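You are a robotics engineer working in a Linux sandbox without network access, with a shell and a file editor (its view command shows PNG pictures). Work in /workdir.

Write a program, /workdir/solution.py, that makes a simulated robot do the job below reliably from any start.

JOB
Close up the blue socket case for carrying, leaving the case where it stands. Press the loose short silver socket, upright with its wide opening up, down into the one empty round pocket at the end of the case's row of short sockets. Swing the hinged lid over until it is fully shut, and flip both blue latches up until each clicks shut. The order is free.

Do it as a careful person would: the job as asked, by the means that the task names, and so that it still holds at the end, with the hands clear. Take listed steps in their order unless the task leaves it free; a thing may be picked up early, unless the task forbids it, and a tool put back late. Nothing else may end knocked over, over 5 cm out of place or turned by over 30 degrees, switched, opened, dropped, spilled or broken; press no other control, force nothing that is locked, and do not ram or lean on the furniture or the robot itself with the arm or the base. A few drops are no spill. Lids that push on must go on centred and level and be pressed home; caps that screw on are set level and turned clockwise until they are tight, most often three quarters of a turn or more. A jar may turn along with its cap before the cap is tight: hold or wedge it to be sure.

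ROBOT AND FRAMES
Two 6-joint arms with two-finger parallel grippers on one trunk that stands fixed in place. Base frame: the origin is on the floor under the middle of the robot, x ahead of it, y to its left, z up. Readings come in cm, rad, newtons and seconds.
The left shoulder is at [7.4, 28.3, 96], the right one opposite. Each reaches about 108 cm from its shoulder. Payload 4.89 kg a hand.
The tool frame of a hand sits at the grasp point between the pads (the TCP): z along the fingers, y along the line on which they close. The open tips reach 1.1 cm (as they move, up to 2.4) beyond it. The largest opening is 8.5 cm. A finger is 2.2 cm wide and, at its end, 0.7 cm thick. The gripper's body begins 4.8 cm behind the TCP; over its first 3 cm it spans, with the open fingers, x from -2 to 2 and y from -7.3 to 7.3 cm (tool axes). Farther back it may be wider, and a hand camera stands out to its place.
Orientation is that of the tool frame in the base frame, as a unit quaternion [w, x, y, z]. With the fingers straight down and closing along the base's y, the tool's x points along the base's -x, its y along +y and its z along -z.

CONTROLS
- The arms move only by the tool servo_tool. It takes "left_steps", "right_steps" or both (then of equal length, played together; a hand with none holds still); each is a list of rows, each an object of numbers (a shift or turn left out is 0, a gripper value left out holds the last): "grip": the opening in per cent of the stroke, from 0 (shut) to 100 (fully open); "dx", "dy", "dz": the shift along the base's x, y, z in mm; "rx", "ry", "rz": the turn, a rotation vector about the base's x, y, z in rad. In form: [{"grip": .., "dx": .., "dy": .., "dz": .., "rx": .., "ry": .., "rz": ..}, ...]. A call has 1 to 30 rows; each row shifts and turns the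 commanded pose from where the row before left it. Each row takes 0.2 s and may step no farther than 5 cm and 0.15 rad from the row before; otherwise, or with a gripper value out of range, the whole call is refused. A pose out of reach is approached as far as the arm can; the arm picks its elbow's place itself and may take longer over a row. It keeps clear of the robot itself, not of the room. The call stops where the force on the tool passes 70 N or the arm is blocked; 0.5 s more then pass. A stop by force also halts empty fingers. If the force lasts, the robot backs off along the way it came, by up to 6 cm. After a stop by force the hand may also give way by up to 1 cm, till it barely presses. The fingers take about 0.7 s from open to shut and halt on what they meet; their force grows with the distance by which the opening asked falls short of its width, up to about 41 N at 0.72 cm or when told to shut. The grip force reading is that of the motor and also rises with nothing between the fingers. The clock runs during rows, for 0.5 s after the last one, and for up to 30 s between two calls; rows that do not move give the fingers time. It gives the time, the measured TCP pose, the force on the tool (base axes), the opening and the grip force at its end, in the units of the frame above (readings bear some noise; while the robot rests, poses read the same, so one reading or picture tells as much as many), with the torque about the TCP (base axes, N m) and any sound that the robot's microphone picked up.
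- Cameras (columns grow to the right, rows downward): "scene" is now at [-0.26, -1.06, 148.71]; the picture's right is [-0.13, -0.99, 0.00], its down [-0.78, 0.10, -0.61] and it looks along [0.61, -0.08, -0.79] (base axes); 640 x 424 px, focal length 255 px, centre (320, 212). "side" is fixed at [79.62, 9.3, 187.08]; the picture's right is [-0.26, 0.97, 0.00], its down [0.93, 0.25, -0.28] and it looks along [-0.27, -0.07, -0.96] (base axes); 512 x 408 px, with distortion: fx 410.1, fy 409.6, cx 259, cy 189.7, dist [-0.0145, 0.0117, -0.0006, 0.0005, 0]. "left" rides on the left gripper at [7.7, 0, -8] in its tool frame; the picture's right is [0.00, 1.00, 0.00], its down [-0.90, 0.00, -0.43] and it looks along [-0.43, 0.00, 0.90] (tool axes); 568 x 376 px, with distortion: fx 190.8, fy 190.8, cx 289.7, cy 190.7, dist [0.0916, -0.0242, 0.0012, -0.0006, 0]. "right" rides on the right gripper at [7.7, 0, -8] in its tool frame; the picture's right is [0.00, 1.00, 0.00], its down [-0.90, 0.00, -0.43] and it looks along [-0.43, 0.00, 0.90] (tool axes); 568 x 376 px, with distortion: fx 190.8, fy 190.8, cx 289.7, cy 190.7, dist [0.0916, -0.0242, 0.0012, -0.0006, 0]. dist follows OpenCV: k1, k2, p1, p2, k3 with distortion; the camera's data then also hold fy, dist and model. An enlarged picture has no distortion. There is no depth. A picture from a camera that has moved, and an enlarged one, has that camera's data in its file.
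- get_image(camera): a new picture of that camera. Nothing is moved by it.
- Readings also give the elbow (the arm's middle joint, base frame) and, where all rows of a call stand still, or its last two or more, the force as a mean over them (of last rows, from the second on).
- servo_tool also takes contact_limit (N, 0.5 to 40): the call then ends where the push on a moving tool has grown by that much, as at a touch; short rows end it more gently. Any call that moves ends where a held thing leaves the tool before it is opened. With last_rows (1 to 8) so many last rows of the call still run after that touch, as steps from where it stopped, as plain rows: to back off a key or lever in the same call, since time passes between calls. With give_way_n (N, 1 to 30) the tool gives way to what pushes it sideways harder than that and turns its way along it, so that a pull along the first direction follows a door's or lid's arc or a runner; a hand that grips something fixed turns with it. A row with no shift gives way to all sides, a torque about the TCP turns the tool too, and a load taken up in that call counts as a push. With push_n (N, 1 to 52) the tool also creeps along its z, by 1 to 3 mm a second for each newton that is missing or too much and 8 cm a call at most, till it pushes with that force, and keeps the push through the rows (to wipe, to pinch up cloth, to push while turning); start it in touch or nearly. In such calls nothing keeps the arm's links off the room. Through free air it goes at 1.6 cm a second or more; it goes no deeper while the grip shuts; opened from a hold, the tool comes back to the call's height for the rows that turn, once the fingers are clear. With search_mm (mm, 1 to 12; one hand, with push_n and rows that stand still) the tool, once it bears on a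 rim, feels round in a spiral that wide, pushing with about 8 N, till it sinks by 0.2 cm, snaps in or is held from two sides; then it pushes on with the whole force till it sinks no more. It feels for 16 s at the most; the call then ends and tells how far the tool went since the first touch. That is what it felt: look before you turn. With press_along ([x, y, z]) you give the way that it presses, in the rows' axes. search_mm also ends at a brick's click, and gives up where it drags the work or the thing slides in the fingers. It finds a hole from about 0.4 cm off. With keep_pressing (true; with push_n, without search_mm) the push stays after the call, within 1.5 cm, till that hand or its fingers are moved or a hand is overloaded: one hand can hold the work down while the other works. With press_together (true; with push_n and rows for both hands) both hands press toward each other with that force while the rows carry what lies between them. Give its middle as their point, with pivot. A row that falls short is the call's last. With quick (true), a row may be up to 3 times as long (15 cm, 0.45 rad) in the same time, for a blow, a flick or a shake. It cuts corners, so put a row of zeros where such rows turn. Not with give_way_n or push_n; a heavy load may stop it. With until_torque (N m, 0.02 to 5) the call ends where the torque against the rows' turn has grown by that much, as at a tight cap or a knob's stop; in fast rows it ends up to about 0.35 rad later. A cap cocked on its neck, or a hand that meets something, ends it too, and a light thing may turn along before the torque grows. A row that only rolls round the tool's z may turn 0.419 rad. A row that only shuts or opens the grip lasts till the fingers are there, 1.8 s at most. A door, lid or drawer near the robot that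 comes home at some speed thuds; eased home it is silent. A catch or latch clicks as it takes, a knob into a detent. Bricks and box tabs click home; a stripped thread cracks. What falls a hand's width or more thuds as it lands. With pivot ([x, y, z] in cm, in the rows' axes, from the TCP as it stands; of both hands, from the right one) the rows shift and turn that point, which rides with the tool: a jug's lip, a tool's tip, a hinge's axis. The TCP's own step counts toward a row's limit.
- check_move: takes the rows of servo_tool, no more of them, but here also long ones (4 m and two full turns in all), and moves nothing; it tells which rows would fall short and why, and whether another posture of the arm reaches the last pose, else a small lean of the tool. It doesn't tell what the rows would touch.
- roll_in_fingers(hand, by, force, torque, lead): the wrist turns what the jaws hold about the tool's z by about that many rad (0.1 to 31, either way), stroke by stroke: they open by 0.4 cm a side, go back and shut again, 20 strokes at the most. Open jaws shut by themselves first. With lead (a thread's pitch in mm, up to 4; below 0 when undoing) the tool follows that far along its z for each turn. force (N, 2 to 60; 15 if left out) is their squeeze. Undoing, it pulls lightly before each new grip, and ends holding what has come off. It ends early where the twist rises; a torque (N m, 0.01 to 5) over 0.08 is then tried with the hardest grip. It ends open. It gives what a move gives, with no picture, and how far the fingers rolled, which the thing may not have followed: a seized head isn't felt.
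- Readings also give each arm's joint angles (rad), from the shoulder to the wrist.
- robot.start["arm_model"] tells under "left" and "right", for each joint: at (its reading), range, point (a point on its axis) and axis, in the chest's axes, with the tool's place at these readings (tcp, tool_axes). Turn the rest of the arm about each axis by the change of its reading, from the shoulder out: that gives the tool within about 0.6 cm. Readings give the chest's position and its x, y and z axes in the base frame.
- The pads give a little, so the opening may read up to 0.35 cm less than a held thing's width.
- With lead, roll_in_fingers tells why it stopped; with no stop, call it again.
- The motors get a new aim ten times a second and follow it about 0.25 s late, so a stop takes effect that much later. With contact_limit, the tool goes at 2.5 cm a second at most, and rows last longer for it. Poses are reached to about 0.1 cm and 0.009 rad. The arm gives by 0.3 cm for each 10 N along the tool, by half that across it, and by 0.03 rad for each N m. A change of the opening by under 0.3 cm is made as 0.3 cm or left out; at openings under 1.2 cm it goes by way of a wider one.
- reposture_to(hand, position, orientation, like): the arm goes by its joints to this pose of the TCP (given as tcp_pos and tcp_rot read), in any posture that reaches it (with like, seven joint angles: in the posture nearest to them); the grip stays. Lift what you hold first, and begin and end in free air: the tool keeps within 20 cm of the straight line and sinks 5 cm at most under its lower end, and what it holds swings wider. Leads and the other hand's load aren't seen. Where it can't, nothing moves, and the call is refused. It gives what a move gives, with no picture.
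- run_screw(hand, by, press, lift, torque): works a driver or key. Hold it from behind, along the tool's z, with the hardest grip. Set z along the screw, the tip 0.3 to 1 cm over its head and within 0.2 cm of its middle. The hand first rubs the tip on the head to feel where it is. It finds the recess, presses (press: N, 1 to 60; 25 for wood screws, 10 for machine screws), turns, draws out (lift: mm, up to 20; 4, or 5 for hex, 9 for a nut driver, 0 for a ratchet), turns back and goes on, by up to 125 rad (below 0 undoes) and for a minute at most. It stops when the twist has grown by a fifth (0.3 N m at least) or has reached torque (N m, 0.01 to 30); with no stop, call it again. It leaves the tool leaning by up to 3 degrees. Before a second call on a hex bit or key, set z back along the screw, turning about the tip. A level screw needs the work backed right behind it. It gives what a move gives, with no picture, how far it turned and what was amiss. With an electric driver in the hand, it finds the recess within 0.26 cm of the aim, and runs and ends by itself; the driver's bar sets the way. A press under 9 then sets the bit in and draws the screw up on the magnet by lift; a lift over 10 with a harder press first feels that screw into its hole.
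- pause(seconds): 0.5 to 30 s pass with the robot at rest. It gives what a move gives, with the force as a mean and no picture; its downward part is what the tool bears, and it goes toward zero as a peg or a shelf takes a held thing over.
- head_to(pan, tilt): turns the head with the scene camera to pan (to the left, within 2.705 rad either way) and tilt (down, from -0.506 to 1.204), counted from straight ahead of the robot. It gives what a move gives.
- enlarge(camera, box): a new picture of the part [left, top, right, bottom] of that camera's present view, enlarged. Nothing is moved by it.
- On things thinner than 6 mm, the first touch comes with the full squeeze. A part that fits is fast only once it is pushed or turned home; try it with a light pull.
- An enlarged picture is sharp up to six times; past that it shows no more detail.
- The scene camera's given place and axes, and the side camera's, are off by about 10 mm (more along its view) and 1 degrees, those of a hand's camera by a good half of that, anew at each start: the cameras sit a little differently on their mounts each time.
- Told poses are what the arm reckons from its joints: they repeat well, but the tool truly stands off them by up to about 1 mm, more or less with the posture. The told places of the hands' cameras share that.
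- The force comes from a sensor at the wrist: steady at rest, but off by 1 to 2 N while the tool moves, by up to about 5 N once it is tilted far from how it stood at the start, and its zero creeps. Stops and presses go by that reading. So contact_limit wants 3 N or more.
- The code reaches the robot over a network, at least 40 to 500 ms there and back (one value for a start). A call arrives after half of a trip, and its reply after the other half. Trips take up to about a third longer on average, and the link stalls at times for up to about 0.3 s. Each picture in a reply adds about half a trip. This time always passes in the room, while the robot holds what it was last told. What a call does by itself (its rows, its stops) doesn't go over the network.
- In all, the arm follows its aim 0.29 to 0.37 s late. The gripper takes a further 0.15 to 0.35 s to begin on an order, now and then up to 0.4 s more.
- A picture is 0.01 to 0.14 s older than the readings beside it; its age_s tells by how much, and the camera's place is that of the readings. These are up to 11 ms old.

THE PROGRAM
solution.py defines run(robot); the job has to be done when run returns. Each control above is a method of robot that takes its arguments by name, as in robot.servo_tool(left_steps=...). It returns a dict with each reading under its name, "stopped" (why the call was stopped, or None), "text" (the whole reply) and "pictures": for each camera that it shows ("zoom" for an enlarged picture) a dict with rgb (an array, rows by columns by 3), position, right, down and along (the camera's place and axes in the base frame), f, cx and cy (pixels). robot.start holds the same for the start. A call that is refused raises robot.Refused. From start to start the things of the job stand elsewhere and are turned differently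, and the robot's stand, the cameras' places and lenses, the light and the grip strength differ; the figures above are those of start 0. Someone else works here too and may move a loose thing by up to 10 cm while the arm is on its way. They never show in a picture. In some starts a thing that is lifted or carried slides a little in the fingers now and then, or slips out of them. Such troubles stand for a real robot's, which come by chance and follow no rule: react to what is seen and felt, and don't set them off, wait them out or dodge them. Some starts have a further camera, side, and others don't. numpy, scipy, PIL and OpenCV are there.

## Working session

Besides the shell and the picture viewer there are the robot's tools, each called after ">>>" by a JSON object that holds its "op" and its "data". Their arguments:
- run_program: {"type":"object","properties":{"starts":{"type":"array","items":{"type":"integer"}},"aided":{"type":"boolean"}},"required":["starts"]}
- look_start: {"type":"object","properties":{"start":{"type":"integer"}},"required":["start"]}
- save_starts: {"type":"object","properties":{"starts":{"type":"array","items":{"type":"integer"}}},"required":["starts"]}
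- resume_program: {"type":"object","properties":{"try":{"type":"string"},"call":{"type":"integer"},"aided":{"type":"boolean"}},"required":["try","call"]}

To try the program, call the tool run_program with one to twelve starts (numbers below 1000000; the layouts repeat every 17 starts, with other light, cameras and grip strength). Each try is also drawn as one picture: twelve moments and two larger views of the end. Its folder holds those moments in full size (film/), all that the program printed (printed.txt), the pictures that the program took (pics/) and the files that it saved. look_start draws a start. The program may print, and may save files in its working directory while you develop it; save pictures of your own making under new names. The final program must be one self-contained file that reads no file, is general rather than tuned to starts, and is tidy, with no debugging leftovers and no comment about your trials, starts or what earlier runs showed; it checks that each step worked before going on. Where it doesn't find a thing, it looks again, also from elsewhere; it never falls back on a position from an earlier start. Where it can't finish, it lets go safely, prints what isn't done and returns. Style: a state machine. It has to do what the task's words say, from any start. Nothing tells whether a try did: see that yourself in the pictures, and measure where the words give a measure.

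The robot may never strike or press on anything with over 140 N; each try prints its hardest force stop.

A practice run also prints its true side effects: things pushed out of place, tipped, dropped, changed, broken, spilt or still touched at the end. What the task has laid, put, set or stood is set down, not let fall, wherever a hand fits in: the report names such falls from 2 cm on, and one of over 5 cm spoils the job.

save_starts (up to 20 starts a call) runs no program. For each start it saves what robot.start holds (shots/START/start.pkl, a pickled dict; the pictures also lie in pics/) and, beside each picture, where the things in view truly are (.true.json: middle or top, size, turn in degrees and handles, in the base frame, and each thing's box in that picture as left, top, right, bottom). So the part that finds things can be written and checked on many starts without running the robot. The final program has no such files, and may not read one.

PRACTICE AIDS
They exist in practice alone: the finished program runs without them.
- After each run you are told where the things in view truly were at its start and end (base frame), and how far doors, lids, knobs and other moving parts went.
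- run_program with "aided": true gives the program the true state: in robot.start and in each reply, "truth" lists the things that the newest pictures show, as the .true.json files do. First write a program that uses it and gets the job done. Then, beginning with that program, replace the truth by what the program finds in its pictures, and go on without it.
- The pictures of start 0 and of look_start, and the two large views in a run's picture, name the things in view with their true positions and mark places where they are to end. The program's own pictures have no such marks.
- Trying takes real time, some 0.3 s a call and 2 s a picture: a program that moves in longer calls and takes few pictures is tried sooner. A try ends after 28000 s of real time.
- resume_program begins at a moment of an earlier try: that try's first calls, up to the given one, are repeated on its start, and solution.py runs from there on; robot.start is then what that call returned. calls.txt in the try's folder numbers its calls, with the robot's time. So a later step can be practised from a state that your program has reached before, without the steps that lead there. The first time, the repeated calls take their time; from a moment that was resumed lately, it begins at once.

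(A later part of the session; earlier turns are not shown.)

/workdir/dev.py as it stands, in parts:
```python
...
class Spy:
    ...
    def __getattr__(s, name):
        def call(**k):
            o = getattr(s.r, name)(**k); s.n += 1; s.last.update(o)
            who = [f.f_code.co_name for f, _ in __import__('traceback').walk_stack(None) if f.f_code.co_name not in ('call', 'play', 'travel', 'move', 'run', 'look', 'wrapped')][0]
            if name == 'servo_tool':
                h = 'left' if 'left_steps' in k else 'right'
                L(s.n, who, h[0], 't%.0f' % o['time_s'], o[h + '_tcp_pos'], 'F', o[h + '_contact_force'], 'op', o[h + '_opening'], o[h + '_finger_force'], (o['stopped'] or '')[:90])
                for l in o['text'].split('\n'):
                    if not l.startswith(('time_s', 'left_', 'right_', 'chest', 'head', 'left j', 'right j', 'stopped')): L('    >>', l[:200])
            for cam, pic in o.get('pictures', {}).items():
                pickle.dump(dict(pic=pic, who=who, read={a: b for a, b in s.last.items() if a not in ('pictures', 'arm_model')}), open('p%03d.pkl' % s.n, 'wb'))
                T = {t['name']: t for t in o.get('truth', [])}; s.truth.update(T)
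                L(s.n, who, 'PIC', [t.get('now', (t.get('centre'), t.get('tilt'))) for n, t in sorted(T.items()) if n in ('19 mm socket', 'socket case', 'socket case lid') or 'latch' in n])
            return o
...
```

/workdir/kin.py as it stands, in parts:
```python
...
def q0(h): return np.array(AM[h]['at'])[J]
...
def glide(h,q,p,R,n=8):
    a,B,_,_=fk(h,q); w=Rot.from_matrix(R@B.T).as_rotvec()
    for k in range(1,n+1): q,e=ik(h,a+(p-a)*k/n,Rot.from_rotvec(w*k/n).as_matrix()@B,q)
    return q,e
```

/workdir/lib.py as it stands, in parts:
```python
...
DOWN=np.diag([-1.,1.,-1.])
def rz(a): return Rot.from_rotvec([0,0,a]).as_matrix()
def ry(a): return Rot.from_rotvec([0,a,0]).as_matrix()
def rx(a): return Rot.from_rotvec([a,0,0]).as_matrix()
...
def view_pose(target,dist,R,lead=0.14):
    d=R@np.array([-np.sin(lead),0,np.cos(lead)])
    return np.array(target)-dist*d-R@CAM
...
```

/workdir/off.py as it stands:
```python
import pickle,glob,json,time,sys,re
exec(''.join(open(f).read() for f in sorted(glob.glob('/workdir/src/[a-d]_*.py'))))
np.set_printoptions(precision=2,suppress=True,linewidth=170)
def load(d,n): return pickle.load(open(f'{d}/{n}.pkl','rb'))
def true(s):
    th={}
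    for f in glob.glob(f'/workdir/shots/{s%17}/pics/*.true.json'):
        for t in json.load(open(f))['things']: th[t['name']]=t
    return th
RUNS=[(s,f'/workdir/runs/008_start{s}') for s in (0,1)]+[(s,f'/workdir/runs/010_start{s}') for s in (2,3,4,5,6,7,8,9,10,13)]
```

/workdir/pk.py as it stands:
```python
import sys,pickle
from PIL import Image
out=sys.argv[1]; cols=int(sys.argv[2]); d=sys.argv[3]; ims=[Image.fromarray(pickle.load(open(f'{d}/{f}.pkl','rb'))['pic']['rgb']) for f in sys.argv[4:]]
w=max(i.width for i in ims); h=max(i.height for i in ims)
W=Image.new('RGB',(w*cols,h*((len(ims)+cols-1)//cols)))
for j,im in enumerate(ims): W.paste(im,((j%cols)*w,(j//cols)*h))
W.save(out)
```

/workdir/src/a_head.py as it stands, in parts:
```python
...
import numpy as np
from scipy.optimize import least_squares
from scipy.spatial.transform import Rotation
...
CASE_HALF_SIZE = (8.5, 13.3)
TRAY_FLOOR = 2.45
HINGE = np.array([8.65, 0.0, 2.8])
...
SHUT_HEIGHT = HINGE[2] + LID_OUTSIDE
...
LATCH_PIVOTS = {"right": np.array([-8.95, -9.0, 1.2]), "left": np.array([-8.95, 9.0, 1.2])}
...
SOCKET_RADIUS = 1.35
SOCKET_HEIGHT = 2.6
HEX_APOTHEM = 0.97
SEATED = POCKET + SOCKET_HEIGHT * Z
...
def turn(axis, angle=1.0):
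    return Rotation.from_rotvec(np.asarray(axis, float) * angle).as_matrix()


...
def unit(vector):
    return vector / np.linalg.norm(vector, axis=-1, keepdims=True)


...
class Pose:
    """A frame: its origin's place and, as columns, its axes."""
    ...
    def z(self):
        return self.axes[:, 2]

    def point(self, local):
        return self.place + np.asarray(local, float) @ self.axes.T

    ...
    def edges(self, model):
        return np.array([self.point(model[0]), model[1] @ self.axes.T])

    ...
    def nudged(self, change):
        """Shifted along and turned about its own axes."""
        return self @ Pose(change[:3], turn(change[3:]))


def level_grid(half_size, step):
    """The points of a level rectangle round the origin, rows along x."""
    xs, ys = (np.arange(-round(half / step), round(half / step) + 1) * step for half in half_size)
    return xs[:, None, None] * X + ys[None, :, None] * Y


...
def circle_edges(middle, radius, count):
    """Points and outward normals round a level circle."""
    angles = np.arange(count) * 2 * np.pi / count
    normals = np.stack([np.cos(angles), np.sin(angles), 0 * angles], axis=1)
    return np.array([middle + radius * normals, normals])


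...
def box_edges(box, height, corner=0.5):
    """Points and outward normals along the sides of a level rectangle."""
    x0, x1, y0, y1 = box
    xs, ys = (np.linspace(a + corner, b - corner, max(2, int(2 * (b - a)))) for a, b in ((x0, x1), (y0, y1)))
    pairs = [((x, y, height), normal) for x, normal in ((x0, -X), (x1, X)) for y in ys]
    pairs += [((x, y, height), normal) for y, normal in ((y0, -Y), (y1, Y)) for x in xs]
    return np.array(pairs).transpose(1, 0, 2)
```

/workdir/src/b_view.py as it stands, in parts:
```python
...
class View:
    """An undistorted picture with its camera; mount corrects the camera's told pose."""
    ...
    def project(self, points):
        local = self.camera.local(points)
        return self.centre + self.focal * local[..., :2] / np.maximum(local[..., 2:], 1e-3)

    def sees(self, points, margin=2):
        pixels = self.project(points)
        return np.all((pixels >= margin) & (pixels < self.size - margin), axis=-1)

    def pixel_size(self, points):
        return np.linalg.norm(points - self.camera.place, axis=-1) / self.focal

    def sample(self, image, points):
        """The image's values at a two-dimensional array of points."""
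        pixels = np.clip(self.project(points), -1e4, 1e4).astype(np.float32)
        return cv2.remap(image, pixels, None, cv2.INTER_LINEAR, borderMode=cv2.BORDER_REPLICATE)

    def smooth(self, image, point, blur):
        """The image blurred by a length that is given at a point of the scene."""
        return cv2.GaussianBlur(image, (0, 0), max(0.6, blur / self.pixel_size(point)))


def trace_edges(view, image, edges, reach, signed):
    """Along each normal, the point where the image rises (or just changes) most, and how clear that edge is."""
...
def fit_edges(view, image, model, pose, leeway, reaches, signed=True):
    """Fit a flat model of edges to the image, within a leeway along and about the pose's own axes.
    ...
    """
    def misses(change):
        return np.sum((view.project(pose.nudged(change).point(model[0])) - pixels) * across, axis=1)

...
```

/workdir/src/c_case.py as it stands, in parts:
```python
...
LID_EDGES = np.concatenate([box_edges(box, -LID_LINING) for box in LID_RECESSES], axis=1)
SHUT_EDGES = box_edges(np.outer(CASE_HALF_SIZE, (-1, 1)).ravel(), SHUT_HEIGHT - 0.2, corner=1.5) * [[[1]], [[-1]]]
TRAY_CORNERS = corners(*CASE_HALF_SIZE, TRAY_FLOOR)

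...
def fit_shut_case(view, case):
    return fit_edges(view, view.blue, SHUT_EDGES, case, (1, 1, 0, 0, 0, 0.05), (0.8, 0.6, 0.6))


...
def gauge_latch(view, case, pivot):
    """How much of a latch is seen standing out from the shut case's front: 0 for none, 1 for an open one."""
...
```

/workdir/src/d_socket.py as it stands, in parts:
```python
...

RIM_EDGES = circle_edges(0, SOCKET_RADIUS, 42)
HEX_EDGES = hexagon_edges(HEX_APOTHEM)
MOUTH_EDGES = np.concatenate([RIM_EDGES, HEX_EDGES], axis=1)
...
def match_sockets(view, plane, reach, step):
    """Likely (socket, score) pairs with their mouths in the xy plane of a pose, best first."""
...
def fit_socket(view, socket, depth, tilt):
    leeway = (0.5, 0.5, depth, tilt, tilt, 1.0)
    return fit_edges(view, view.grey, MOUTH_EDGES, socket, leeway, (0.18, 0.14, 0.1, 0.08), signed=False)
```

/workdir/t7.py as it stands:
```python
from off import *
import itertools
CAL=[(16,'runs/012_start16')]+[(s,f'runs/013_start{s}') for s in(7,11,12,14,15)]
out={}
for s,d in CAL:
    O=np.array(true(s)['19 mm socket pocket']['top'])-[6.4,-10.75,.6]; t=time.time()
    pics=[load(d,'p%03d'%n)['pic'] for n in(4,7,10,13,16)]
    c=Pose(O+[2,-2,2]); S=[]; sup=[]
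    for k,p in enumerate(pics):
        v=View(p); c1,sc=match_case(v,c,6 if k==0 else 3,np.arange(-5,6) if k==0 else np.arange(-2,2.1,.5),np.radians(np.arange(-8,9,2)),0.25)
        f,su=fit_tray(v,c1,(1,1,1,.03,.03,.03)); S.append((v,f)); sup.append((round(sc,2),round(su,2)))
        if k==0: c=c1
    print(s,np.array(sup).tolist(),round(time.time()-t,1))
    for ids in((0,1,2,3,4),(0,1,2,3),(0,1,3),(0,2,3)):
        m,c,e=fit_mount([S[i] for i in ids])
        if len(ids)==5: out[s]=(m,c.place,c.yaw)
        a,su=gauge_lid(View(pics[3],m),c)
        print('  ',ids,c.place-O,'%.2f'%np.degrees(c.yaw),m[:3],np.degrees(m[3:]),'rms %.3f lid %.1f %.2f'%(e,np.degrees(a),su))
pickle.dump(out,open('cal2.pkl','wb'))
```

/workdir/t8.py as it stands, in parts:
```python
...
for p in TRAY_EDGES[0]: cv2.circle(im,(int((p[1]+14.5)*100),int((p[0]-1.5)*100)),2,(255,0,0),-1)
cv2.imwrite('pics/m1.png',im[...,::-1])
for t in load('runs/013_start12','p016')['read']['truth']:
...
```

```bash
cd /workdir && cut -c1-190 runs/015_start0/log.txt | head -75
```

```text
## find_case
1 park l t2 [39.95, 41.96, 118.0] F [0.2, -0.3, 0.1] op 8.51 0.0 
2 park r t4 [39.96, -42.0, 117.99] F [0.1, 0.4, -0.2] op 8.51 0.0 
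4 <module> PIC [([73.7, -32.2, 79.3], 0), 80.8, 80.8, 147.7]
   = match_case (P([62.4 12.  82. ] yaw 0.0 up [0. 0.]), 0.749) 0.3s
5 view_case r t10 [61.82, 11.65, 103.45] F [0.1, -0.3, 0.2] op 8.51 0.1 
6 measure_case PIC [([73.7, -32.2, 79.3], 0), 80.8, 80.8, ([64.2, 13.1, 79.3], 0), 147.7]
   = match_case (P([64.59 13.83 77.  ] yaw 2.0 up [0. 0.]), 0.701) 0.3s
   = fit_tray (P([64.61 13.66 77.34] yaw 1.2 up [-0.01 -0.01]), 0.998) 0.1s
   = fit_mount ([-0.     0.    -0.     0.009 -0.003 -0.003], P([64.36 13.47 77.22] yaw 1.2 up [0. 0.]), 0.015) 0.0s
7 view_case r t13 [56.03, 10.47, 96.04] F [0.1, -0.6, 1.2] op 8.51 0.1 
8 measure_case PIC [([73.7, -32.2, 79.3], 0), 80.8, 80.8, ([64.2, 13.1, 79.3], 0), 147.7]
   = match_case (P([64.61 13.72 77.22] yaw 1.2 up [0. 0.]), 0.691) 0.4s
   = fit_tray (P([64.66 13.56 77.31] yaw 1.3 up [-0.  0.]), 0.996) 0.0s
   = fit_mount ([ 0.104  0.399 -0.537  0.009 -0.005 -0.001], P([64.29 13.53 77.89] yaw 1.1 up [0. 0.]), 0.016) 0.0s
9 view_case r t16 [65.49, 13.88, 94.82] F [-0.1, -0.2, 0.2] op 8.51 0.0 
10 measure_case PIC [([73.7, -32.2, 79.3], 0), 80.8, 80.8, ([64.2, 13.1, 79.3], 0), 147.7]
   = match_case (P([64.04 13.53 77.89] yaw 1.1 up [0. 0.]), 0.574) 0.3s
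   = fit_tray (P([64.12 13.47 77.77] yaw 1.0 up [-0. -0.]), 0.998) 0.0s
   = fit_mount ([-0.14   0.452 -0.663  0.01  -0.007  0.   ], P([64.26 13.23 77.95] yaw 0.9 up [0. 0.]), 0.029) 0.0s
11 view_case r t18 [64.43, 7.75, 98.71] F [0.8, 0.3, -0.2] op 8.51 0.0 
12 measure_case PIC [([73.7, -32.2, 79.3], 0), 80.8, 80.8, ([64.2, 13.1, 79.3], 0), 147.7]
   = match_case (P([64.01 13.22 77.95] yaw 0.9 up [0. 0.]), 0.580) 0.4s
   = fit_tray (P([64.17 13.16 77.96] yaw 1.0 up [-0.  0.]), 0.985) 0.0s
   = fit_mount ([-0.2    0.384 -0.667  0.009 -0.008  0.001], P([64.27 13.13 77.91] yaw 0.8 up [0. 0.]), 0.028) 0.0s
## find_socket
13 find_socket r t22 [81.05, -19.28, 102.38] F [0.4, 0.4, -0.1] op 8.51 0.0 
14 <module> PIC [([73.7, -32.2, 79.3], 0), 80.8, 80.8, 147.7]
   = match_sockets ((P([ 73.76 -32.14  80.51] yaw 0.0 up [0. 0.]), 0.805), (P([ 85.86 -28.04  80.51] yaw 50.0 up [0. 0.]), 0.296), (P([ 73.76 -29.74  80.51] yaw 10.0 up [0. 0.]), 0.296)) 0.2
## pick_socket
15 pick_socket r t24 [73.71, -32.12, 87.78] F [0.0, 0.3, -0.1] op 5.24 0.1 
16 pick_socket PIC [([73.7, -32.2, 79.3], 0), 80.8, 80.8, 147.7]
   = match_sockets ((P([ 73.7  -32.2   80.51] yaw 0.0 up [0. 0.]), 0.662), (P([ 72.62 -30.16  80.51] yaw 50.0 up [0. 0.]), 0.208)) 0.0s
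   = fit_socket (P([ 73.65 -32.23  80.51] yaw 1.8 up [0. 0.]), 0.774) 0.0s
17 pick_socket r t25 [73.71, -32.23, 84.23] F [-0.1, -0.2, -0.3] op 5.24 0.0 
18 pick_socket r t27 [73.6, -32.24, 81.74] F [0.2, 0.0, 0.4] op 5.24 0.1 
19 pick_socket PIC [([73.7, -32.2, 79.3], 0), 80.8, 80.8, 147.7]
   = match_sockets ((P([ 73.59 -32.29  80.51] yaw 0.0 up [0. 0.]), 0.568), (P([ 72.15 -32.29  80.51] yaw 30.0 up [0. 0.]), 0.379), (P([ 73.05 -35.29  80.51] yaw 0.0 up [0. 0.]), 0.242)) 0.0s
   = fit_socket (P([ 73.61 -32.27  80.51] yaw -0.2 up [0. 0.]), 0.560) 0.1s
## pick_socket
20 pick_socket r t29 [73.69, -32.21, 87.71] F [0.8, -0.1, -0.1] op 5.24 0.1 
21 pick_socket PIC [([73.7, -32.2, 79.3], 0), 80.8, 80.8, 147.7]
   = match_sockets ((P([ 73.71 -32.23  80.51] yaw 0.0 up [0. 0.]), 0.689), (P([ 72.63 -30.13  80.51] yaw 50.0 up [0. 0.]), 0.211), (P([ 76.77 -34.99  80.51] yaw 20.0 up [0. 0.]), 0.209)) 0.0
   = fit_socket (P([ 73.65 -32.22  80.51] yaw 0.5 up [0. 0.]), 0.738) 0.0s
22 pick_socket r t30 [73.59, -32.21, 84.25] F [0.0, -0.1, 0.0] op 5.24 0.1 
23 pick_socket r t32 [73.71, -32.22, 81.73] F [0.1, 0.2, -0.1] op 5.24 0.0 
24 pick_socket PIC [([73.7, -32.2, 79.3], 0), 80.8, 80.8, 147.7]
   = match_sockets ((P([ 73.59 -32.22  80.51] yaw 0.0 up [0. 0.]), 0.552), (P([ 72.51 -32.46  80.51] yaw 0.0 up [0. 0.]), 0.366), (P([ 73.11 -35.28  80.51] yaw 0.0 up [0. 0.]), 0.252)) 0.0s
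   = fit_socket (P([ 73.62 -32.24  80.51] yaw 0.3 up [0. 0.]), 0.583) 0.0s
## pick_socket
25 pick_socket r t34 [73.61, -32.23, 87.76] F [0.3, 0.5, 0.1] op 5.24 0.1 
26 pick_socket PIC [([73.7, -32.2, 79.3], 0), 80.8, 80.8, 147.7]
   = match_sockets ((P([ 73.65 -32.22  80.51] yaw 0.0 up [0. 0.]), 0.681)) 0.0s
   = fit_socket (P([ 73.65 -32.25  80.51] yaw -1.4 up [0. 0.]), 0.821) 0.0s
27 pick_socket r t36 [73.64, -32.23, 84.27] F [0.6, 0.2, 0.0] op 5.24 0.0 
28 pick_socket r t37 [73.67, -32.22, 81.66] F [0.0, 0.1, 0.3] op 5.24 0.0 
29 pick_socket PIC [([73.7, -32.2, 79.3], 0), 80.8, 80.8, 147.7]
   = match_sockets ((P([ 73.59 -32.25  80.51] yaw 0.0 up [0. 0.]), 0.531), (P([ 72.45 -32.55  80.51] yaw 50.0 up [0. 0.]), 0.356), (P([ 72.99 -35.61  80.51] yaw 20.0 up [0. 0.]), 0.250)) 0.0
   = fit_socket (P([ 73.62 -32.26  80.51] yaw 0.3 up [0. 0.]), 0.643) 0.0s
30 pick_socket r t38 [73.64, -32.32, 81.68] F [0.2, 0.1, 0.0] op 5.24 0.1 
31 pick_socket r t40 [73.64, -32.32, 81.69] F [-0.3, 0.0, 0.0] op 2.72 41.1 
32 pick_socket PIC [([73.7, -32.3, 79.3], 0), 80.8, 80.8, 147.7]
   = match_sockets ((P([ 73.56 -32.38  80.51] yaw 0.0 up [0. 0.]), 0.639), (P([ 72.12 -32.38  80.51] yaw 0.0 up [0. 0.]), 0.487), (P([ 73.2  -34.96  80.51] yaw 30.0 up [0. 0.]), 0.211)) 0.0s
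   = fit_socket (P([ 73.59 -32.37  80.51] yaw -1.9 up [0. 0.]), 0.583) 0.1s
33 pick_socket r t41 [73.64, -32.32, 81.69] F [-0.1, 0.3, -0.1] op 5.24 0.0 
## pick_socket
34 pick_socket r t43 [73.66, -32.27, 87.83] F [0.0, 0.1, 0.4] op 5.24 0.0 
35 pick_socket PIC [([73.7, -32.3, 79.3], 0), 80.8, 80.8, 147.7]
   = match_sockets ((P([ 73.68 -32.32  80.51] yaw 0.0 up [0. 0.]), 0.679), (P([ 72.6  -30.28  80.51] yaw 50.0 up [0. 0.]), 0.221), (P([ 76.92 -35.08  80.51] yaw 30.0 up [0. 0.]), 0.208)) 0.0
   = fit_socket (P([ 73.66 -32.33  80.51] yaw 0.1 up [0. 0.]), 0.762) 0.0s
36 pick_socket r t44 [73.65, -32.28, 84.16] F [0.2, 0.5, -0.4] op 5.24 0.1 
37 pick_socket r t46 [73.63, -32.36, 81.8] F [0.2, 0.2, 0.0] op 5.24 0.1 
38 pick_socket PIC [([73.7, -32.3, 79.3], 0), 80.8, 80.8, 147.7]
   = match_sockets ((P([ 73.6  -32.39  80.51] yaw 0.0 up [0. 0.]), 0.529), (P([ 72.16 -32.39  80.51] yaw 30.0 up [0. 0.]), 0.351), (P([ 73.06 -30.47  80.51] yaw 50.0 up [0. 0.]), 0.254)) 0.0
   = fit_socket (P([ 73.61 -32.36  80.51] yaw 0.4 up [0. 0.]), 0.607) 0.0s
```

```bash
cd /workdir && cat > t9.py <<'E'
from off import *
d='runs/015_start0'; m=np.array([-0.2,0.384,-0.667,0.009,-0.008,0.001]); ims=[]
for n,p in((16,[73.65,-32.23]),(19,[73.61,-32.27]),(32,[73.59,-32.37])):
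    pic=load(d,'p%03d'%n)['pic']; v=View(pic,m); s,su=fit_socket(v,Pose(p+[80.6]),0,0)
    g=s.point(level_grid((2.6,2.6),.01)); im=v.sample(np.asarray(pic['rgb']),g).copy()
    for q in MOUTH_EDGES[0]: cv2.circle(im,(int(round((q[1]+2.6)*100)),int(round((q[0]+2.6)*100))),2,(255,0,0),-1)
    ims.append(im); e=s.edges(MOUTH_EDGES); f,w=trace_edges(v,v.smooth(v.grey,s.place,.01),e,.1,False); off=np.sum((f-e[0])*e[1],1)
    print(n,su,'rim',off[:42],'hex',np.median(off[42:].reshape(6,7),1),'w',w[:42].mean(),w[42:].mean())
cv2.imwrite('pics/m1.png',np.hstack(ims)[...,::-1])
E
python3 t9.py
```

```text
16 0.6547619047619048 rim [-0.02 -0.03 -0.03 -0.04 -0.04 -0.03 -0.04 -0.04 -0.03 -0.03 -0.03 -0.02 -0.04 -0.02 -0.06 -0.06 -0.06 -0.06 -0.07 -0.07 -0.05 -0.04 -0.05 -0.07 -0.06 -0.06 -0.04 -0.05
 -0.05 -0.02 -0.02 -0.01 -0.02 -0.03 -0.05 -0.01 -0.02 -0.03 -0.03 -0.03 -0.05 -0.01] hex [-0.02  0.   -0.02 -0.01 -0.03  0.01] w 0.7604662 0.834002
19 0.6071428571428571 rim [-0.09 -0.09 -0.09 -0.09 -0.08 -0.09 -0.08 -0.08 -0.07 -0.06 -0.05 -0.05 -0.07 -0.06 -0.    0.06 -0.03 -0.05 -0.06 -0.06 -0.05 -0.03 -0.05 -0.04 -0.05 -0.04 -0.04 -0.04
 -0.04 -0.02 -0.02 -0.01 -0.04 -0.04 -0.04 -0.04 -0.06 -0.07 -0.06 -0.07 -0.08 -0.07] hex [-0.03 -0.02 -0.01  0.01 -0.02 -0.04] w 0.736839 0.8101228
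32 0.5833333333333334 rim [-0.07 -0.08 -0.07 -0.08 -0.07 -0.07 -0.07 -0.07 -0.01 -0.06 -0.06 -0.07 -0.05 -0.06 -0.05 -0.03 -0.02 -0.01 -0.05 -0.05 -0.04 -0.03 -0.05 -0.04 -0.05 -0.05 -0.04 -0.01
 -0.03 -0.03 -0.04 -0.06 -0.07 -0.06 -0.05 -0.   -0.08 -0.06 -0.07 -0.08 -0.1  -0.07] hex [-0.03 -0.03 -0.01  0.02 -0.01 -0.03] w 0.7813308 0.7342336
```

View /workdir/pics/m1.png

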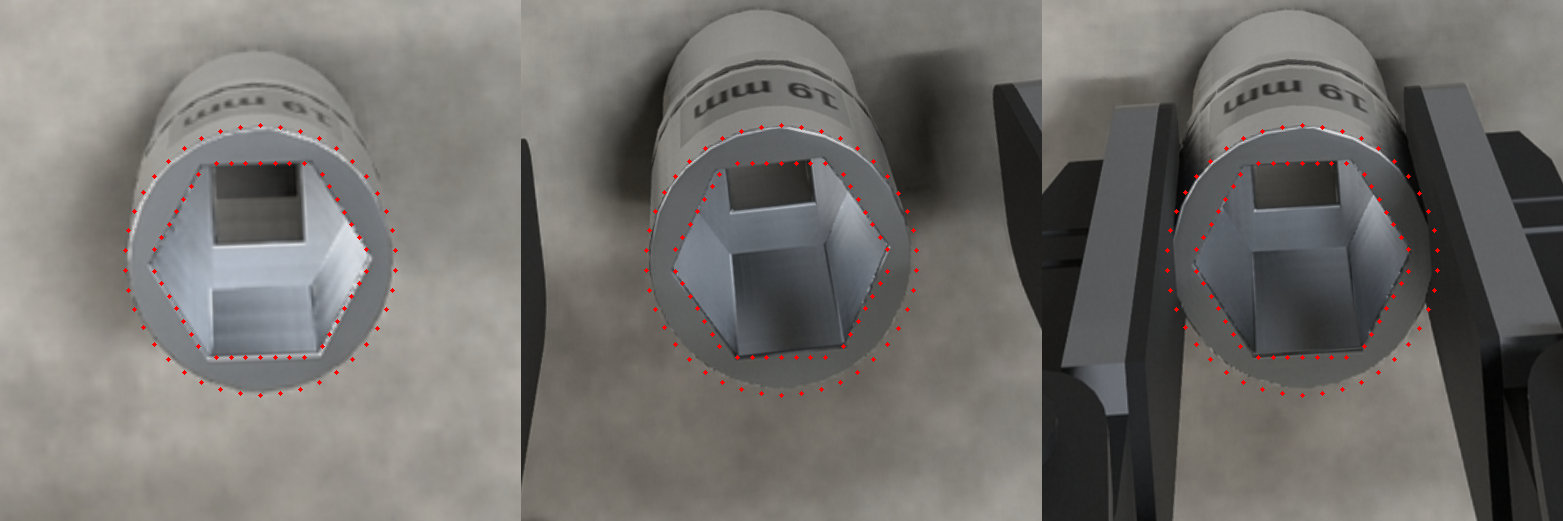

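```bash
cd /workdir && cat > t9.py <<'E'
from off import *
import scipy.optimize as so, off
def ls(f,x,**k):
    r=so.least_squares(f,x,**k); print('   ',r.nfev,r.status,round(r.cost,2),np.round(r.x,3).tolist()); return r
fit_edges.__globals__['least_squares']=ls
d='runs/015_start0'; m=np.array([-0.2,0.384,-0.667,0.009,-0.008,0.001]); ims=[]
pic=load(d,'p019')['pic']; v=View(pic,m)
for yaw in(0,0.1):
    s,su=fit_socket(v,Pose([73.61,-32.27,80.6],turn(Z,yaw)),0,0); print(np.degrees(s.yaw),su)
    e=s.edges(MOUTH_EDGES); f,w=trace_edges(v,v.smooth(v.grey,s.place,.01),e,.1,False); off=np.sum((f-e[0])*e[1],1); print(off[42:].reshape(6,7))
E
python3 t9.py
```

```text
    24 2 19.7 [-0.118, 0.006, 0.0, 0.0, 0.0, 0.032]
    88 2 25.01 [-0.125, 0.031, 0.0, 0.0, 0.0, -0.098]
    54 2 29.94 [-0.129, 0.032, 0.0, 0.0, 0.0, 0.099]
    97 2 29.48 [-0.135, 0.027, 0.0, 0.0, 0.0, -0.113]
-6.459186933667756 0.6071428571428571
[[ 0.03 -0.03 -0.02 -0.03 -0.07 -0.07 -0.08]
 [ 0.02 -0.01 -0.02 -0.02 -0.06 -0.08 -0.06]
 [ 0.04  0.01 -0.   -0.01 -0.04 -0.05 -0.06]
 [ 0.03  0.03  0.03  0.01 -0.   -0.02 -0.03]
 [-0.09  0.04  0.02  0.01 -0.02 -0.03 -0.05]
 [ 0.   -0.01 -0.03 -0.04 -0.06 -0.07 -0.06]]
    30 2 15.94 [-0.158, 0.007, 0.0, 0.0, 0.0, -0.206]
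    38 2 21.91 [-0.153, 0.037, 0.0, 0.0, 0.0, -0.028]
    50 2 28.05 [-0.116, 0.042, 0.0, 0.0, 0.0, -0.215]
    65 2 33.25 [-0.123, 0.044, 0.0, 0.0, 0.0, -0.014]
4.931171501623425 0.5833333333333334
[[-0.06 -0.06 -0.07 -0.06 -0.03 -0.01 -0.05]
 [-0.09 -0.07 -0.06 -0.05 -0.04  0.01 -0.01]
 [-0.06 -0.04 -0.04 -0.02 -0.    0.    0.01]
 [-0.02 -0.01  0.    0.02  0.03  0.04  0.04]
 [-0.04 -0.02 -0.01 -0.    0.02  0.03  0.02]
 [-0.08 -0.07 -0.06 -0.05 -0.03  0.01 -0.04]]
```

```bash
cd /workdir && python3 - <<'E'
p='src/b_view.py'; s=open(p).read()
i=s.index('    def misses(change):')
s=s[:i]+'''    def misses(step):
        points = model[0] + (step * leeway)[:3] + np.cross((step * leeway)[3:], model[0])
        return np.sum((view.project(pose.point(points)) - pixels) * across, axis=1)

    def residuals(step):
        errors = misses(step) / (reach / 5)
        return np.concatenate([weights * np.sign(errors) * np.sqrt(np.log1p(errors ** 2)), taken + step])

    leeway, taken = np.array(leeway, float), np.zeros(6)
    for reach in reaches:
        edges = pose.edges(model)
        found, weights = trace_edges(view, view.smooth(image, pose.place, reach / 7), edges, reach, signed)
        pixels = view.project(found)
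        along = unit(view.project(found + 0.01 * np.cross(edges[1], pose.z)) - pixels + 1e-12)
        across = along[:, ::-1] * [1, -1] * view.pixel_size(found)[:, None]
        step = least_squares(residuals, np.zeros(6), method="lm", max_nfev=200).x
        pose, taken = pose.nudged(step * leeway), taken + step
    agreeing = (np.abs(misses(np.zeros(6))) < 0.4 * reaches[-1]) & (weights > 0.35)
    return pose, agreeing.sum() / max(view.sees(edges[0]).sum(), 0.2 * len(agreeing))
'''
open(p,'w').write(s)
p='src/a_head.py'; s=open(p).read()
s=s.replace('HEX_APOTHEM = 0.97','MOUTH_RADIUS = 1.305\nHEX_APOTHEM = 0.965')
open(p,'w').write(s)
p='src/d_socket.py'; s=open(p).read()
s=s.replace('circle_edges(0, SOCKET_RADIUS, 42)','circle_edges(0, MOUTH_RADIUS, 42)')
open(p,'w').write(s)
E
cat > t9.py <<'E'
from off import *
d='runs/015_start0'; m=np.array([-0.2,0.384,-0.667,0.009,-0.008,0.001])
for n,p in((16,[73.65,-32.23]),(19,[73.61,-32.27]),(32,[73.59,-32.37])):
    pic=load(d,'p%03d'%n)['pic']; v=View(pic,m)
    for dz,t in((0,0),(.5,.1)):
        s,su=fit_socket(v,Pose(p+[80.51]),dz,t); print(n,s.place,np.degrees([s.yaw,*s.z[:2]]),round(su,2))
# older pictures: free fit, then ratio of hexagon to rim
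cal=pickle.load(open('cal.pkl','rb'))
for s0,d in RUNS:
    o,yaw,lid,m=cal[s0]; row=[]
    for n in('sc0','h0','h4'):
        try: D=load(d,n)
        except: continue
        v=View(D['pic'],m); T=[t for t in D['read']['truth'] if t['name']=='19 mm socket'][0]
        g,sc=match_sockets(v,Pose(np.array(T['centre'])+[0,0,1.3+o[2]-78]),2,.06)[0]; s,su=fit_socket(v,g,.5,.1)
        e=s.edges(MOUTH_EDGES); f,w=trace_edges(v,v.smooth(v.grey,s.place,.01),e,.1,False); off=np.sum((f-e[0])*e[1],1)
        row+=[sc,su,np.median(off[:42])*10,np.median(off[42:])*10,s.place[2]-g.place[2],*np.degrees(s.z[:2])]
    print(s0,np.array(row))
E
python3 t9.py
```

```text
16 [ 73.65 -32.22  80.51] [-0.56  0.    0.  ] 0.93
16 [ 73.54 -32.23  80.75] [-0.09  1.78 -1.18] 0.96
19 [ 73.59 -32.26  80.51] [-0.29  0.    0.  ] 0.94
19 [ 73.68 -32.26  80.39] [-0.37 -0.29 -0.86] 0.93
32 [ 73.58 -32.37  80.51] [0.06 0.   0.  ] 0.99
32 [ 73.6  -32.37  80.48] [ 0.25 -0.29 -0.48] 0.98
0 [ 0.72  1.   -0.    0.04  0.24  0.98 -1.7   0.69  0.98 -0.01 -0.01 -0.02 -0.1  -0.41  0.67  0.93  0.   -0.05  0.02 -0.51 -0.57]
1 [ 0.72  0.9   0.18 -0.04 -0.05  0.4  -0.25  0.87  0.99  0.09 -0.12 -0.11 -0.49 -0.12  0.8   0.95  0.16 -0.11 -0.11 -0.34 -0.57]
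2 [ 0.65  0.9   0.02 -0.04  0.03 -1.06 -1.73  0.62  0.89  0.1  -0.06 -0.01  0.63  0.05  0.7   0.96  0.01 -0.07  0.07 -0.41 -0.72]
3 [ 0.69  0.85 -0.03 -0.03  0.26 -0.22  2.32  0.7   0.94  0.1  -0.03 -0.03  0.41 -0.01  0.75  0.95  0.08 -0.04 -0.11 -0.88  0.29]
4 [ 0.77  0.93  0.05 -0.02  0.11 -0.96 -2.01  0.63  0.85  0.18 -0.02 -0.08  0.48  0.59]
5 [ 0.65  0.95 -0.02  0.02  0.29  0.76 -1.45  0.57  0.94  0.05 -0.03 -0.03 -0.17 -0.14  0.67  0.99  0.03 -0.05 -0.01 -0.61  0.11]
6 [ 0.68  0.95  0.02 -0.02  0.18  0.37  0.59  0.55  0.99  0.03 -0.03 -0.06 -0.37 -0.07  0.67  1.    0.03 -0.05 -0.09 -0.52 -0.01]
7 [ 0.64  0.87 -0.03 -0.01  0.09 -1.45 -0.85  0.73  0.96  0.15 -0.01 -0.04 -0.49 -0.11  0.78  0.92  0.04 -0.04 -0.07 -1.15 -0.25]
8 [ 0.81  0.9  -0.    0.01 -0.   -1.22 -0.48  0.78  0.98  0.06 -0.03 -0.05 -0.25 -0.1   0.72  0.93  0.04 -0.03 -0.09 -1.25 -0.12]
9 [ 0.79  0.95  0.02 -0.03  0.03 -2.04 -1.38  0.62  0.92  0.05 -0.01 -0.07 -0.29  0.1   0.7   0.88  0.03 -0.01 -0.14 -1.36 -0.09]
10 [ 0.74  0.98  0.11 -0.02 -0.06 -1.88 -2.28  0.74  0.98  0.   -0.02 -0.02 -0.27 -0.23  0.6   0.92  0.04 -0.03 -0.03 -0.8  -0.51]
13 [ 0.8   0.93 -0.    0.05  0.03 -0.62 -0.38  0.88  1.    0.07 -0.05 -0.09 -0.54 -0.13  0.57  0.95  0.03 -0.05 -0.14 -0.49 -0.56]
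```

```bash
cd /workdir && sed -i 's/HEX_APOTHEM = 0.965/HEX_APOTHEM = 0.96/' src/a_head.py && python3 t7.py | grep '0, 1, 2, 3, 4' && cat src/*.py dev.py > solution.py
```

```text
   (0, 1, 2, 3, 4) [ 0.08  0.03 -0.02] 0.61 [ 0.21 -0.4  -1.32] [ 0.52 -0.13 -0.28] rms 0.018 lid 147.4 0.98
   (0, 1, 2, 3, 4) [ 0.13 -0.11 -0.02] 0.28 [ 0.01 -0.03  0.96] [-0.03  0.6   0.23] rms 0.028 lid 147.5 0.98
   (0, 1, 2, 3, 4) [-0.02 -0.01 -0.11] 0.54 [ 0.15 -0.57  0.86] [-0.78 -0.1  -0.53] rms 0.018 lid 147.6 0.98
   (0, 1, 2, 3, 4) [ 0.09 -0.08  0.06] 0.60 [-0.5  -0.67 -0.46] [0.02 0.36 0.75] rms 0.024 lid 147.4 0.98
   (0, 1, 2, 3, 4) [ 0.07  0.02 -0.14] 0.61 [ 0.07 -0.23  2.47] [-0.32  0.2   0.15] rms 0.019 lid 147.3 0.97
   (0, 1, 2, 3, 4) [ 0.06 -0.04 -0.04] 0.77 [-0.4  -0.51  1.19] [ 0.75 -0.16  0.4 ] rms 0.020 lid 147.4 0.98
```

>>> {"op": "run_program", "data": {"starts": [0], "aided": true}}

```text
start 0: the program ran to its end; ended at 126 s after 85 calls; force stops 0; side effects: none; picture: runs/016_start0/film.png
truly, at the start (base frame, cm): 19 mm socket middle [73.7, -32.2, 79.3], turned -90.0 degrees; 19 mm socket pocket top [70.6, 2.4, 78.6], turned -47.0 degrees; socket case lid middle [81.3, 13.2, 84.0], turned to 147.7 degrees (shut 0.0, open 181.0); left case latch middle [53.4, 22.0, 79.4], turned to 80.8 degrees (shut 0.0, open 85.0); right case latch middle [53.5, 4.0, 79.4], turned to 80.8 degrees (shut 0.0, open 85.0)
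truly, at the end (base frame, cm): 19 mm socket middle [70.7, 2.4, 79.9], turned -90.0 degrees; 19 mm socket pocket top [70.6, 2.4, 78.6], turned -47.0 degrees; socket case lid middle [64.2, 13.0, 82.6], turned to -0.0 degrees (shut 0.0, open 181.0); left case latch middle [53.4, 22.0, 79.4], turned to 80.9 degrees (shut 0.0, open 85.0); right case latch middle [53.6, 4.0, 79.4], turned to 80.9 degrees (shut 0.0, open 85.0)
truly, parts that move: socket case lid turns from 0 (shut) to 181 (open) degrees: 147.7 at the start, -0 to 147.7 on the way, -0 at the end; left case latch turns from 0 (shut) to 85 (open) degrees: 80.8 at the start, 80.8 to 80.9 on the way, 80.9 at the end; right case latch turns from 0 (shut) to 85 (open) degrees: 80.8 at the start, 80.8 to 80.9 on the way, 80.9 at the end; fourth gear turns from 0 (shut) to 360 (open) degrees: 0.5 at the start, 0.5 to 0.5 on the way, 0.5 at the end; synchro sleeve slides from -5 (shut) to 5 (open) mm: 0.1 at the start, 0.1 to 0.1 on the way, 0.1 at the end; third gear turns from 0 (shut) to 360 (open) degrees: 0.3 at the start, 0.3 to 0.3 on the way, 0.3 at the end
Not done: shutting the lid, closing the right latch, closing the left latch.
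```

```bash
cd /workdir && sed -n '/## pick_socket/,$p' runs/016_start0/log.txt | cut -c1-150 | head -75; f=$(grep -A3 '## inspect' runs/016_start0/log.txt | grep PIC | head -1 | cut -d' ' -f1); python3 pk.py pics/m1.png 3 runs/016_start0 $(grep -E 'place_socket PIC|press_socket PIC' runs/016_start0/log.txt | awk '{printf "p%03d ",$1}') p0$f
```

```text
## pick_socket
15 pick_socket r t23 [73.76, -32.06, 87.7] F [0.1, 0.1, 0.1] op 5.24 0.1 
16 pick_socket PIC [([73.7, -32.2, 79.3], 0), 80.8, 80.8, 147.7]
   = match_sockets ((P([ 73.67 -32.19  80.44] yaw 0.0 up [0. 0.]), 0.770), (P([ 72.59 -30.15  80.44] yaw 50.0 up [0. 0.]), 0.233)) 0.0s
   = fit_socket (P([ 73.62 -32.21  80.44] yaw -0.0 up [0. 0.]), 0.893) 0.0s
17 pick_socket r t24 [73.62, -32.16, 84.14] F [0.3, 0.1, 0.1] op 5.24 0.0 
18 pick_socket r t26 [73.61, -32.25, 81.63] F [0.7, 0.1, -0.4] op 5.24 0.1 
19 pick_socket PIC [([73.7, -32.2, 79.3], 0), 80.8, 80.8, 147.7]
   = match_sockets ((P([ 73.56 -32.21  80.44] yaw 0.0 up [0. 0.]), 0.626), (P([ 72.06 -32.27  80.44] yaw 30.0 up [0. 0.]), 0.368), (P([ 72.84 -35.57  
   = fit_socket (P([ 73.54 -32.25  80.44] yaw 0.4 up [0. 0.]), 0.988) 0.0s
20 pick_socket r t27 [73.51, -32.24, 81.73] F [0.1, -0.1, -0.2] op 5.24 0.1 
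21 pick_socket r t29 [73.51, -32.23, 81.73] F [0.1, -0.2, -0.1] op 2.72 40.5 
22 pick_socket PIC [([73.7, -32.2, 79.3], 0), 80.8, 80.8, 147.7]
   = match_sockets ((P([ 73.54 -32.25  80.44] yaw 0.0 up [0. 0.]), 0.674), (P([ 72.1  -32.25  80.44] yaw 0.0 up [0. 0.]), 0.516), (P([ 73.18 -30.33  8
   = fit_socket (P([ 73.56 -32.27  80.44] yaw 0.2 up [0. 0.]), 0.976) 0.0s
## place_socket
23 place_socket r t36 [70.64, 2.65, 84.98] F [0.3, 0.0, -0.7] op 2.72 40.8 
24 <module> PIC [([70.8, 2.7, 82.6], 0), 80.8, 80.8, ([64.2, 13.1, 79.3], 0), 147.7]
   = fit_socket (P([70.61  2.61 83.76] yaw -0.2 up [ 0.02 -0.01]), 0.896) 0.0s
   = fit_pocket (P([64.19 12.97 77.71] yaw 0.8 up [0. 0.]), 0.767) 0.0s
25 place_socket r t37 [70.51, 2.4, 84.83] F [0.2, 0.0, -0.4] op 2.72 40.9 
26 <module> PIC [([70.7, 2.4, 82.4], 1), 80.8, 80.8, ([64.2, 13.1, 79.3], 0), 147.7]
   = fit_socket (P([70.55  2.37 83.58] yaw -0.3 up [-0.03 -0.01]), 0.840) 0.0s
   = fit_pocket (P([64.19 12.96 77.7 ] yaw 0.8 up [0. 0.]), 0.756) 0.0s
27 place_socket r t39 [70.53, 2.41, 83.3] F [0.1, -0.1, -0.7] op 2.72 40.9 
28 place_socket r t40 [70.55, 2.39, 83.32] F [0.2, -1.4, 0.6] op 3.59 0.0 
## press_socket
29 press_socket r t41 [70.43, 2.42, 86.31] F [0.3, -0.1, -0.5] op 3.65 0.0 
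30 press_socket r t43 [70.57, 2.39, 85.83] F [0.0, -0.2, 0.1] op 1.31 0.1 
31 press_socket r t46 [70.64, 2.41, 83.61] F [-0.2, -0.1, 1.3] op 1.31 0.1 stopped in row 13 (right hand): the force on the tool changed by as much as
32 press_socket r t47 [70.52, 2.38, 88.15] F [0.2, -0.2, -0.7] op 1.31 0.0 
33 press_socket r t48 [70.51, 2.39, 88.23] F [0.7, 0.3, -0.4] op 5.24 0.0 
34 press_socket PIC [([70.7, 2.4, 79.9], 0), 80.8, 80.8, ([64.2, 13.1, 79.3], 0), 147.7]
   = match_sockets ((P([70.65  2.33 80.9 ] yaw 0.0 up [0. 0.]), 0.708), (P([70.17  5.69 80.9 ] yaw 0.0 up [0. 0.]), 0.491), (P([67.53  1.73 80.9 ] yaw
   = fit_socket (P([70.67  2.35 80.9 ] yaw 0.1 up [0. 0.]), 0.643) 0.0s
## shut_lid
35 view_case r t52 [64.29, 7.59, 98.51] F [1.0, -0.3, -0.1] op 5.24 0.1 
36 shut_lid PIC [([70.7, 2.4, 79.9], 0), 80.8, 80.8, ([64.2, 13.1, 79.3], 0), 147.7]
   = match_case (P([64.18 13.46 77.7 ] yaw 0.8 up [0. 0.]), 0.583) 0.1s
   = fit_tray (P([64.23 13.17 77.7 ] yaw 0.8 up [0. 0.]), 0.916) 0.0s
   = gauge_lid (2.568, 0.975) 0.0s
37 shut_lid r t56 [84.18, -3.26, 85.91] F [0.8, -0.8, 0.3] op 5.53 0.0 
38 shut_lid r t59 [84.11, 1.77, 85.9] F [1.2, -1.1, 0.3] op 5.53 0.0 
39 shut_lid r t62 [76.38, 1.03, 92.1] F [2.9, -0.3, 0.1] op 5.57 0.7 
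40 shut_lid r t64 [76.39, 1.02, 92.11] F [2.5, -0.5, 0.2] op 3.76 0.8 
41 shut_lid r t66 [69.66, 0.27, 92.61] F [1.0, -0.5, -0.8] op 3.76 0.1 
42 shut_lid r t68 [69.65, 0.27, 92.6] F [1.0, -0.5, -0.9] op 7.09 0.2 
43 shut_lid r t72 [61.27, 1.95, 84.94] F [0.8, -0.4, -1.5] op 7.09 0.5 
44 shut_lid r t73 [60.58, 1.89, 84.7] F [2.2, -2.2, -2.2] op 7.09 1.4 
45 shut_lid r t79 [60.53, 0.95, 83.69] F [0.9, 0.3, 0.2] op 7.05 0.0 
    >> heard: thud
46 shut_lid r t80 [60.63, -6.78, 88.26] F [0.6, 0.9, -0.4] op 7.05 0.0 
## inspect
47 view_case r t87 [62.44, 13.21, 103.79] F [0.0, 0.0, -0.1] op 7.05 0.0 
48 inspect PIC [([70.7, 2.4, 79.9], 0), 80.9, 80.9, ([64.2, 13.2, 79.3], 0), -0.0]
   = match_case (P([63.98 13.42 77.7 ] yaw 0.8 up [0. 0.]), 0.686) 0.1s
   = fit_shut_case (P([63.91 13.2  77.7 ] yaw 0.9 up [0. 0.]), 0.667) 0.0s
   = match_case (P([60.85 19.93 77.7 ] yaw -29.2 up [0. 0.]), 0.252) 0.1s
   = fit_tray (P([60.62 20.04 77.7 ] yaw -29.9 up [0. 0.]), 0.402) 0.1s
## find_case
49 park l t88 [40.0, 42.06, 118.02] F [-0.2, -1.1, 0.1] op 8.51 0.0 
50 park r t92 [40.01, -41.92, 118.05] F [0.9, 0.2, -0.5] op 7.05 0.1 
52 <module> PIC [([70.7, 2.4, 79.9], 0), 80.9, 80.9, -0.0]
   = match_case (P([62.4 12.6 82. ] yaw 0.0 up [0. 0.]), 0.548) 0.2s
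54 <module> PIC [([70.7, 2.4, 79.9], 0), 80.9, 80.9, -0.0]
   = match_case (P([63.7  12.95 82.  ] yaw 0.0 up [0. 0.]), 0.535) 0.2s
56 <module> PIC [([70.7, 2.4, 79.9], 0), 80.9, 80.9, -0.0]
   = match_case (P([ 67.9  -79.55  78.  ] yaw 0.0 up [0. 0.]), 0.462) 0.2s
## find_case
57 park l t99 [40.04, 42.01, 117.99] F [0.3, -0.3, -0.5] op 8.51 0.0 
58 park r t100 [40.06, -42.04, 117.97] F [-0.1, 0.3, 0.2] op 7.05 0.1 
60 <module> PIC [([70.7, 2.4, 79.9], 0), 80.9, 80.9, -0.0]
   = match_case (P([62.4 12.6 82. ] yaw 0.0 up [0. 0.]), 0.540) 0.2s
62 <module> PIC [([70.7, 2.4, 79.9], 0), 80.9, 80.9, -0.0]
   = match_case (P([63.7  12.95 82.  ] yaw 0.0 up [0. 0.]), 0.540) 0.2s
```

View /workdir/pics/m1.png

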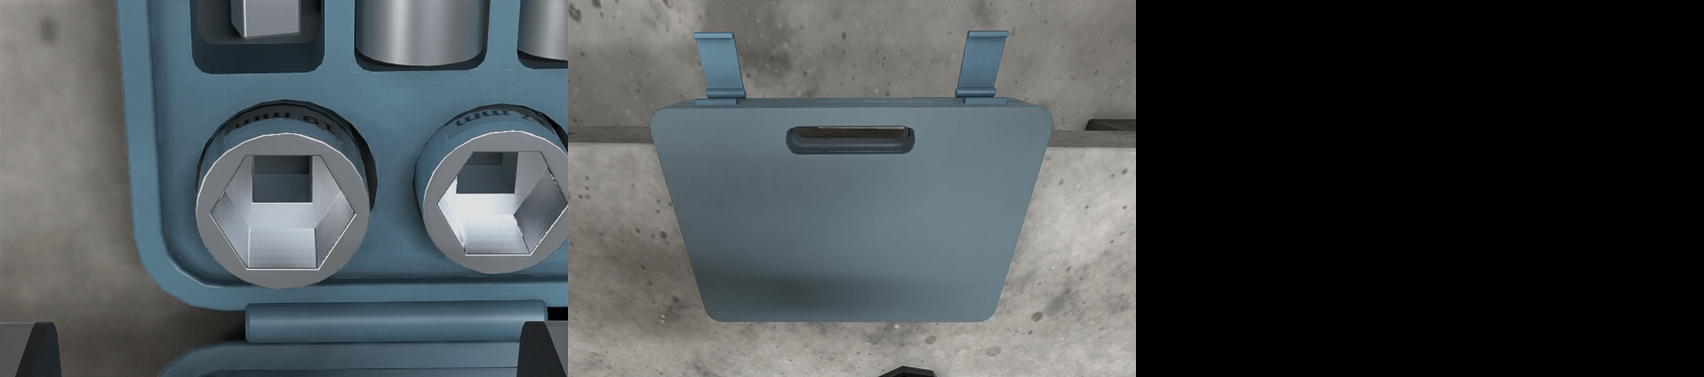

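```bash
cd /workdir && cat > t6.py <<'E'
from kin import *
from lib import view_pose
for dx,dy in((0,-5),(0,5),(10,-5),(10,5),(15,10)):
    C=np.array([64.2+dx+1,13.1+dy,80.6]); q=q0('right'); q,e=glide('right',q,np.array([40,-42,118.]),DOWN); out=[]
    for yaw,tilt,roll,d in((0.2,.3,0,27),(0.3,.75,0,27),(0,.2,.6,27),(1.4,.15,-.6,27),(1.4,.5,0,27),(0,.25,0.0,32),(0.4,.3,0,32)):
        R=rz(yaw)@rx(roll)@ry(-tilt)@DOWN; p=view_pose(C,d,R); q,e=glide('right',q,p,R); out.append((round(e,2),round(q[2],2),round(q[4],2)))
    print(dx,dy,[np.array(o).tolist() for o in out])
E
python3 t6.py; python3 - <<'E'
import re
p='/workdir/src/a_head.py'; s=open(p).read()
s=s.replace('TRAY_FLOOR = 2.45','TRAY_FLOOR = 2.4'); open(p,'w').write(s)
p='/workdir/src/c_case.py'; s=open(p).read()
s=s.replace('''SHUT_EDGES = box_edges(np.outer(CASE_HALF_SIZE, (-1, 1)).ravel(), SHUT_HEIGHT - 0.2, corner=1.5) * [[[1]], [[-1]]]
''','''SHUT_OUTLINE = box_edges(np.outer(CASE_HALF_SIZE, (-1, 1)).ravel(), SHUT_HEIGHT - 0.2, corner=1.5)
SHUT_EDGES = SHUT_OUTLINE[:, SHUT_OUTLINE[1, :, 0] > -0.5] * [[[1]], [[-1]]]  # all but the front, facing inward
''')
open(p,'w').write(s)
E
cat > t10.py <<'E'
from off import *
d='runs/016_start0'
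m=eval(re.sub(r'(?<=[\d.])\s+',',',re.findall(r'fit_mount \((\[.*?\])',open(d+'/log.txt').read())[3]))
pic=load(d,'p048')['pic']; v=View(pic,np.array(m)); c=Pose([64.27,13.13,77.9],turn(Z,.011))
f,su=fit_shut_case(v,c); print(f.place,su)
e=c.edges(SHUT_EDGES); fo,w=trace_edges(v,v.smooth(v.blue,c.place,.05),e,.6,True); off=np.sum((fo-e[0])*e[1],1)
for n in(-X,Y,-Y): k=SHUT_EDGES[1]@n>.5; print(n,off[k][::4])
print([gauge_latch(v,c,p) for p in LATCH_PIVOTS.values()])
E
python3 t10.py
```

```text
0 -5 [[0.01, 1.36, 1.68], [0.0, 1.93, 1.8], [0.0, 1.76, 1.05], [0.0, 1.69, 1.94], [0.0, 1.55, 1.14], [0.0, 1.22, 1.71], [0.01, 1.38, 1.62]]
0 5 [[0.0, 1.06, 1.71], [0.0, 1.68, 1.89], [0.0, 1.6, 1.11], [0.0, 1.39, 1.99], [0.0, 1.35, 1.17], [0.0, 0.89, 1.73], [0.01, 1.11, 1.65]]
10 -5 [[0.0, 1.05, 1.66], [0.0, 1.72, 1.74], [0.0, 1.45, 1.04], [0.0, 1.48, 1.89], [0.0, 1.23, 1.13], [0.0, 0.89, 1.69], [0.01, 1.09, 1.59]]
10 5 [[0.01, 0.67, 1.69], [0.0, 1.47, 1.82], [0.0, 1.28, 1.09], [0.0, 1.17, 1.94], [0.0, 1.0, 1.16], [0.0, 0.39, 1.72], [0.0, 0.75, 1.63]]
15 10 [[16.4, 0.03, 1.69], [0.0, 1.19, 1.83], [0.0, 0.97, 1.11], [0.0, 0.81, 1.94], [0.0, 0.57, 1.17], [29.04, 0.03, 1.71], [9.13, 0.03, 1.63]]
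[64.19 13.15 77.9 ] 1.0
[-1. -0. -0.] [0.14 0.12 0.12 0.14 0.14 0.04 0.17 0.18 0.09 0.09 0.06 0.14 0.17 0.23]
[0. 1. 0.] [0.1  0.2  0.15 0.22 0.19 0.12 0.23 0.28 0.22]
[-0. -1. -0.] [ 0.03  0.09  0.09  0.06  0.03  0.03  0.04  0.01 -0.02]
[np.float32(1.7893772), np.float32(1.64311)]
```

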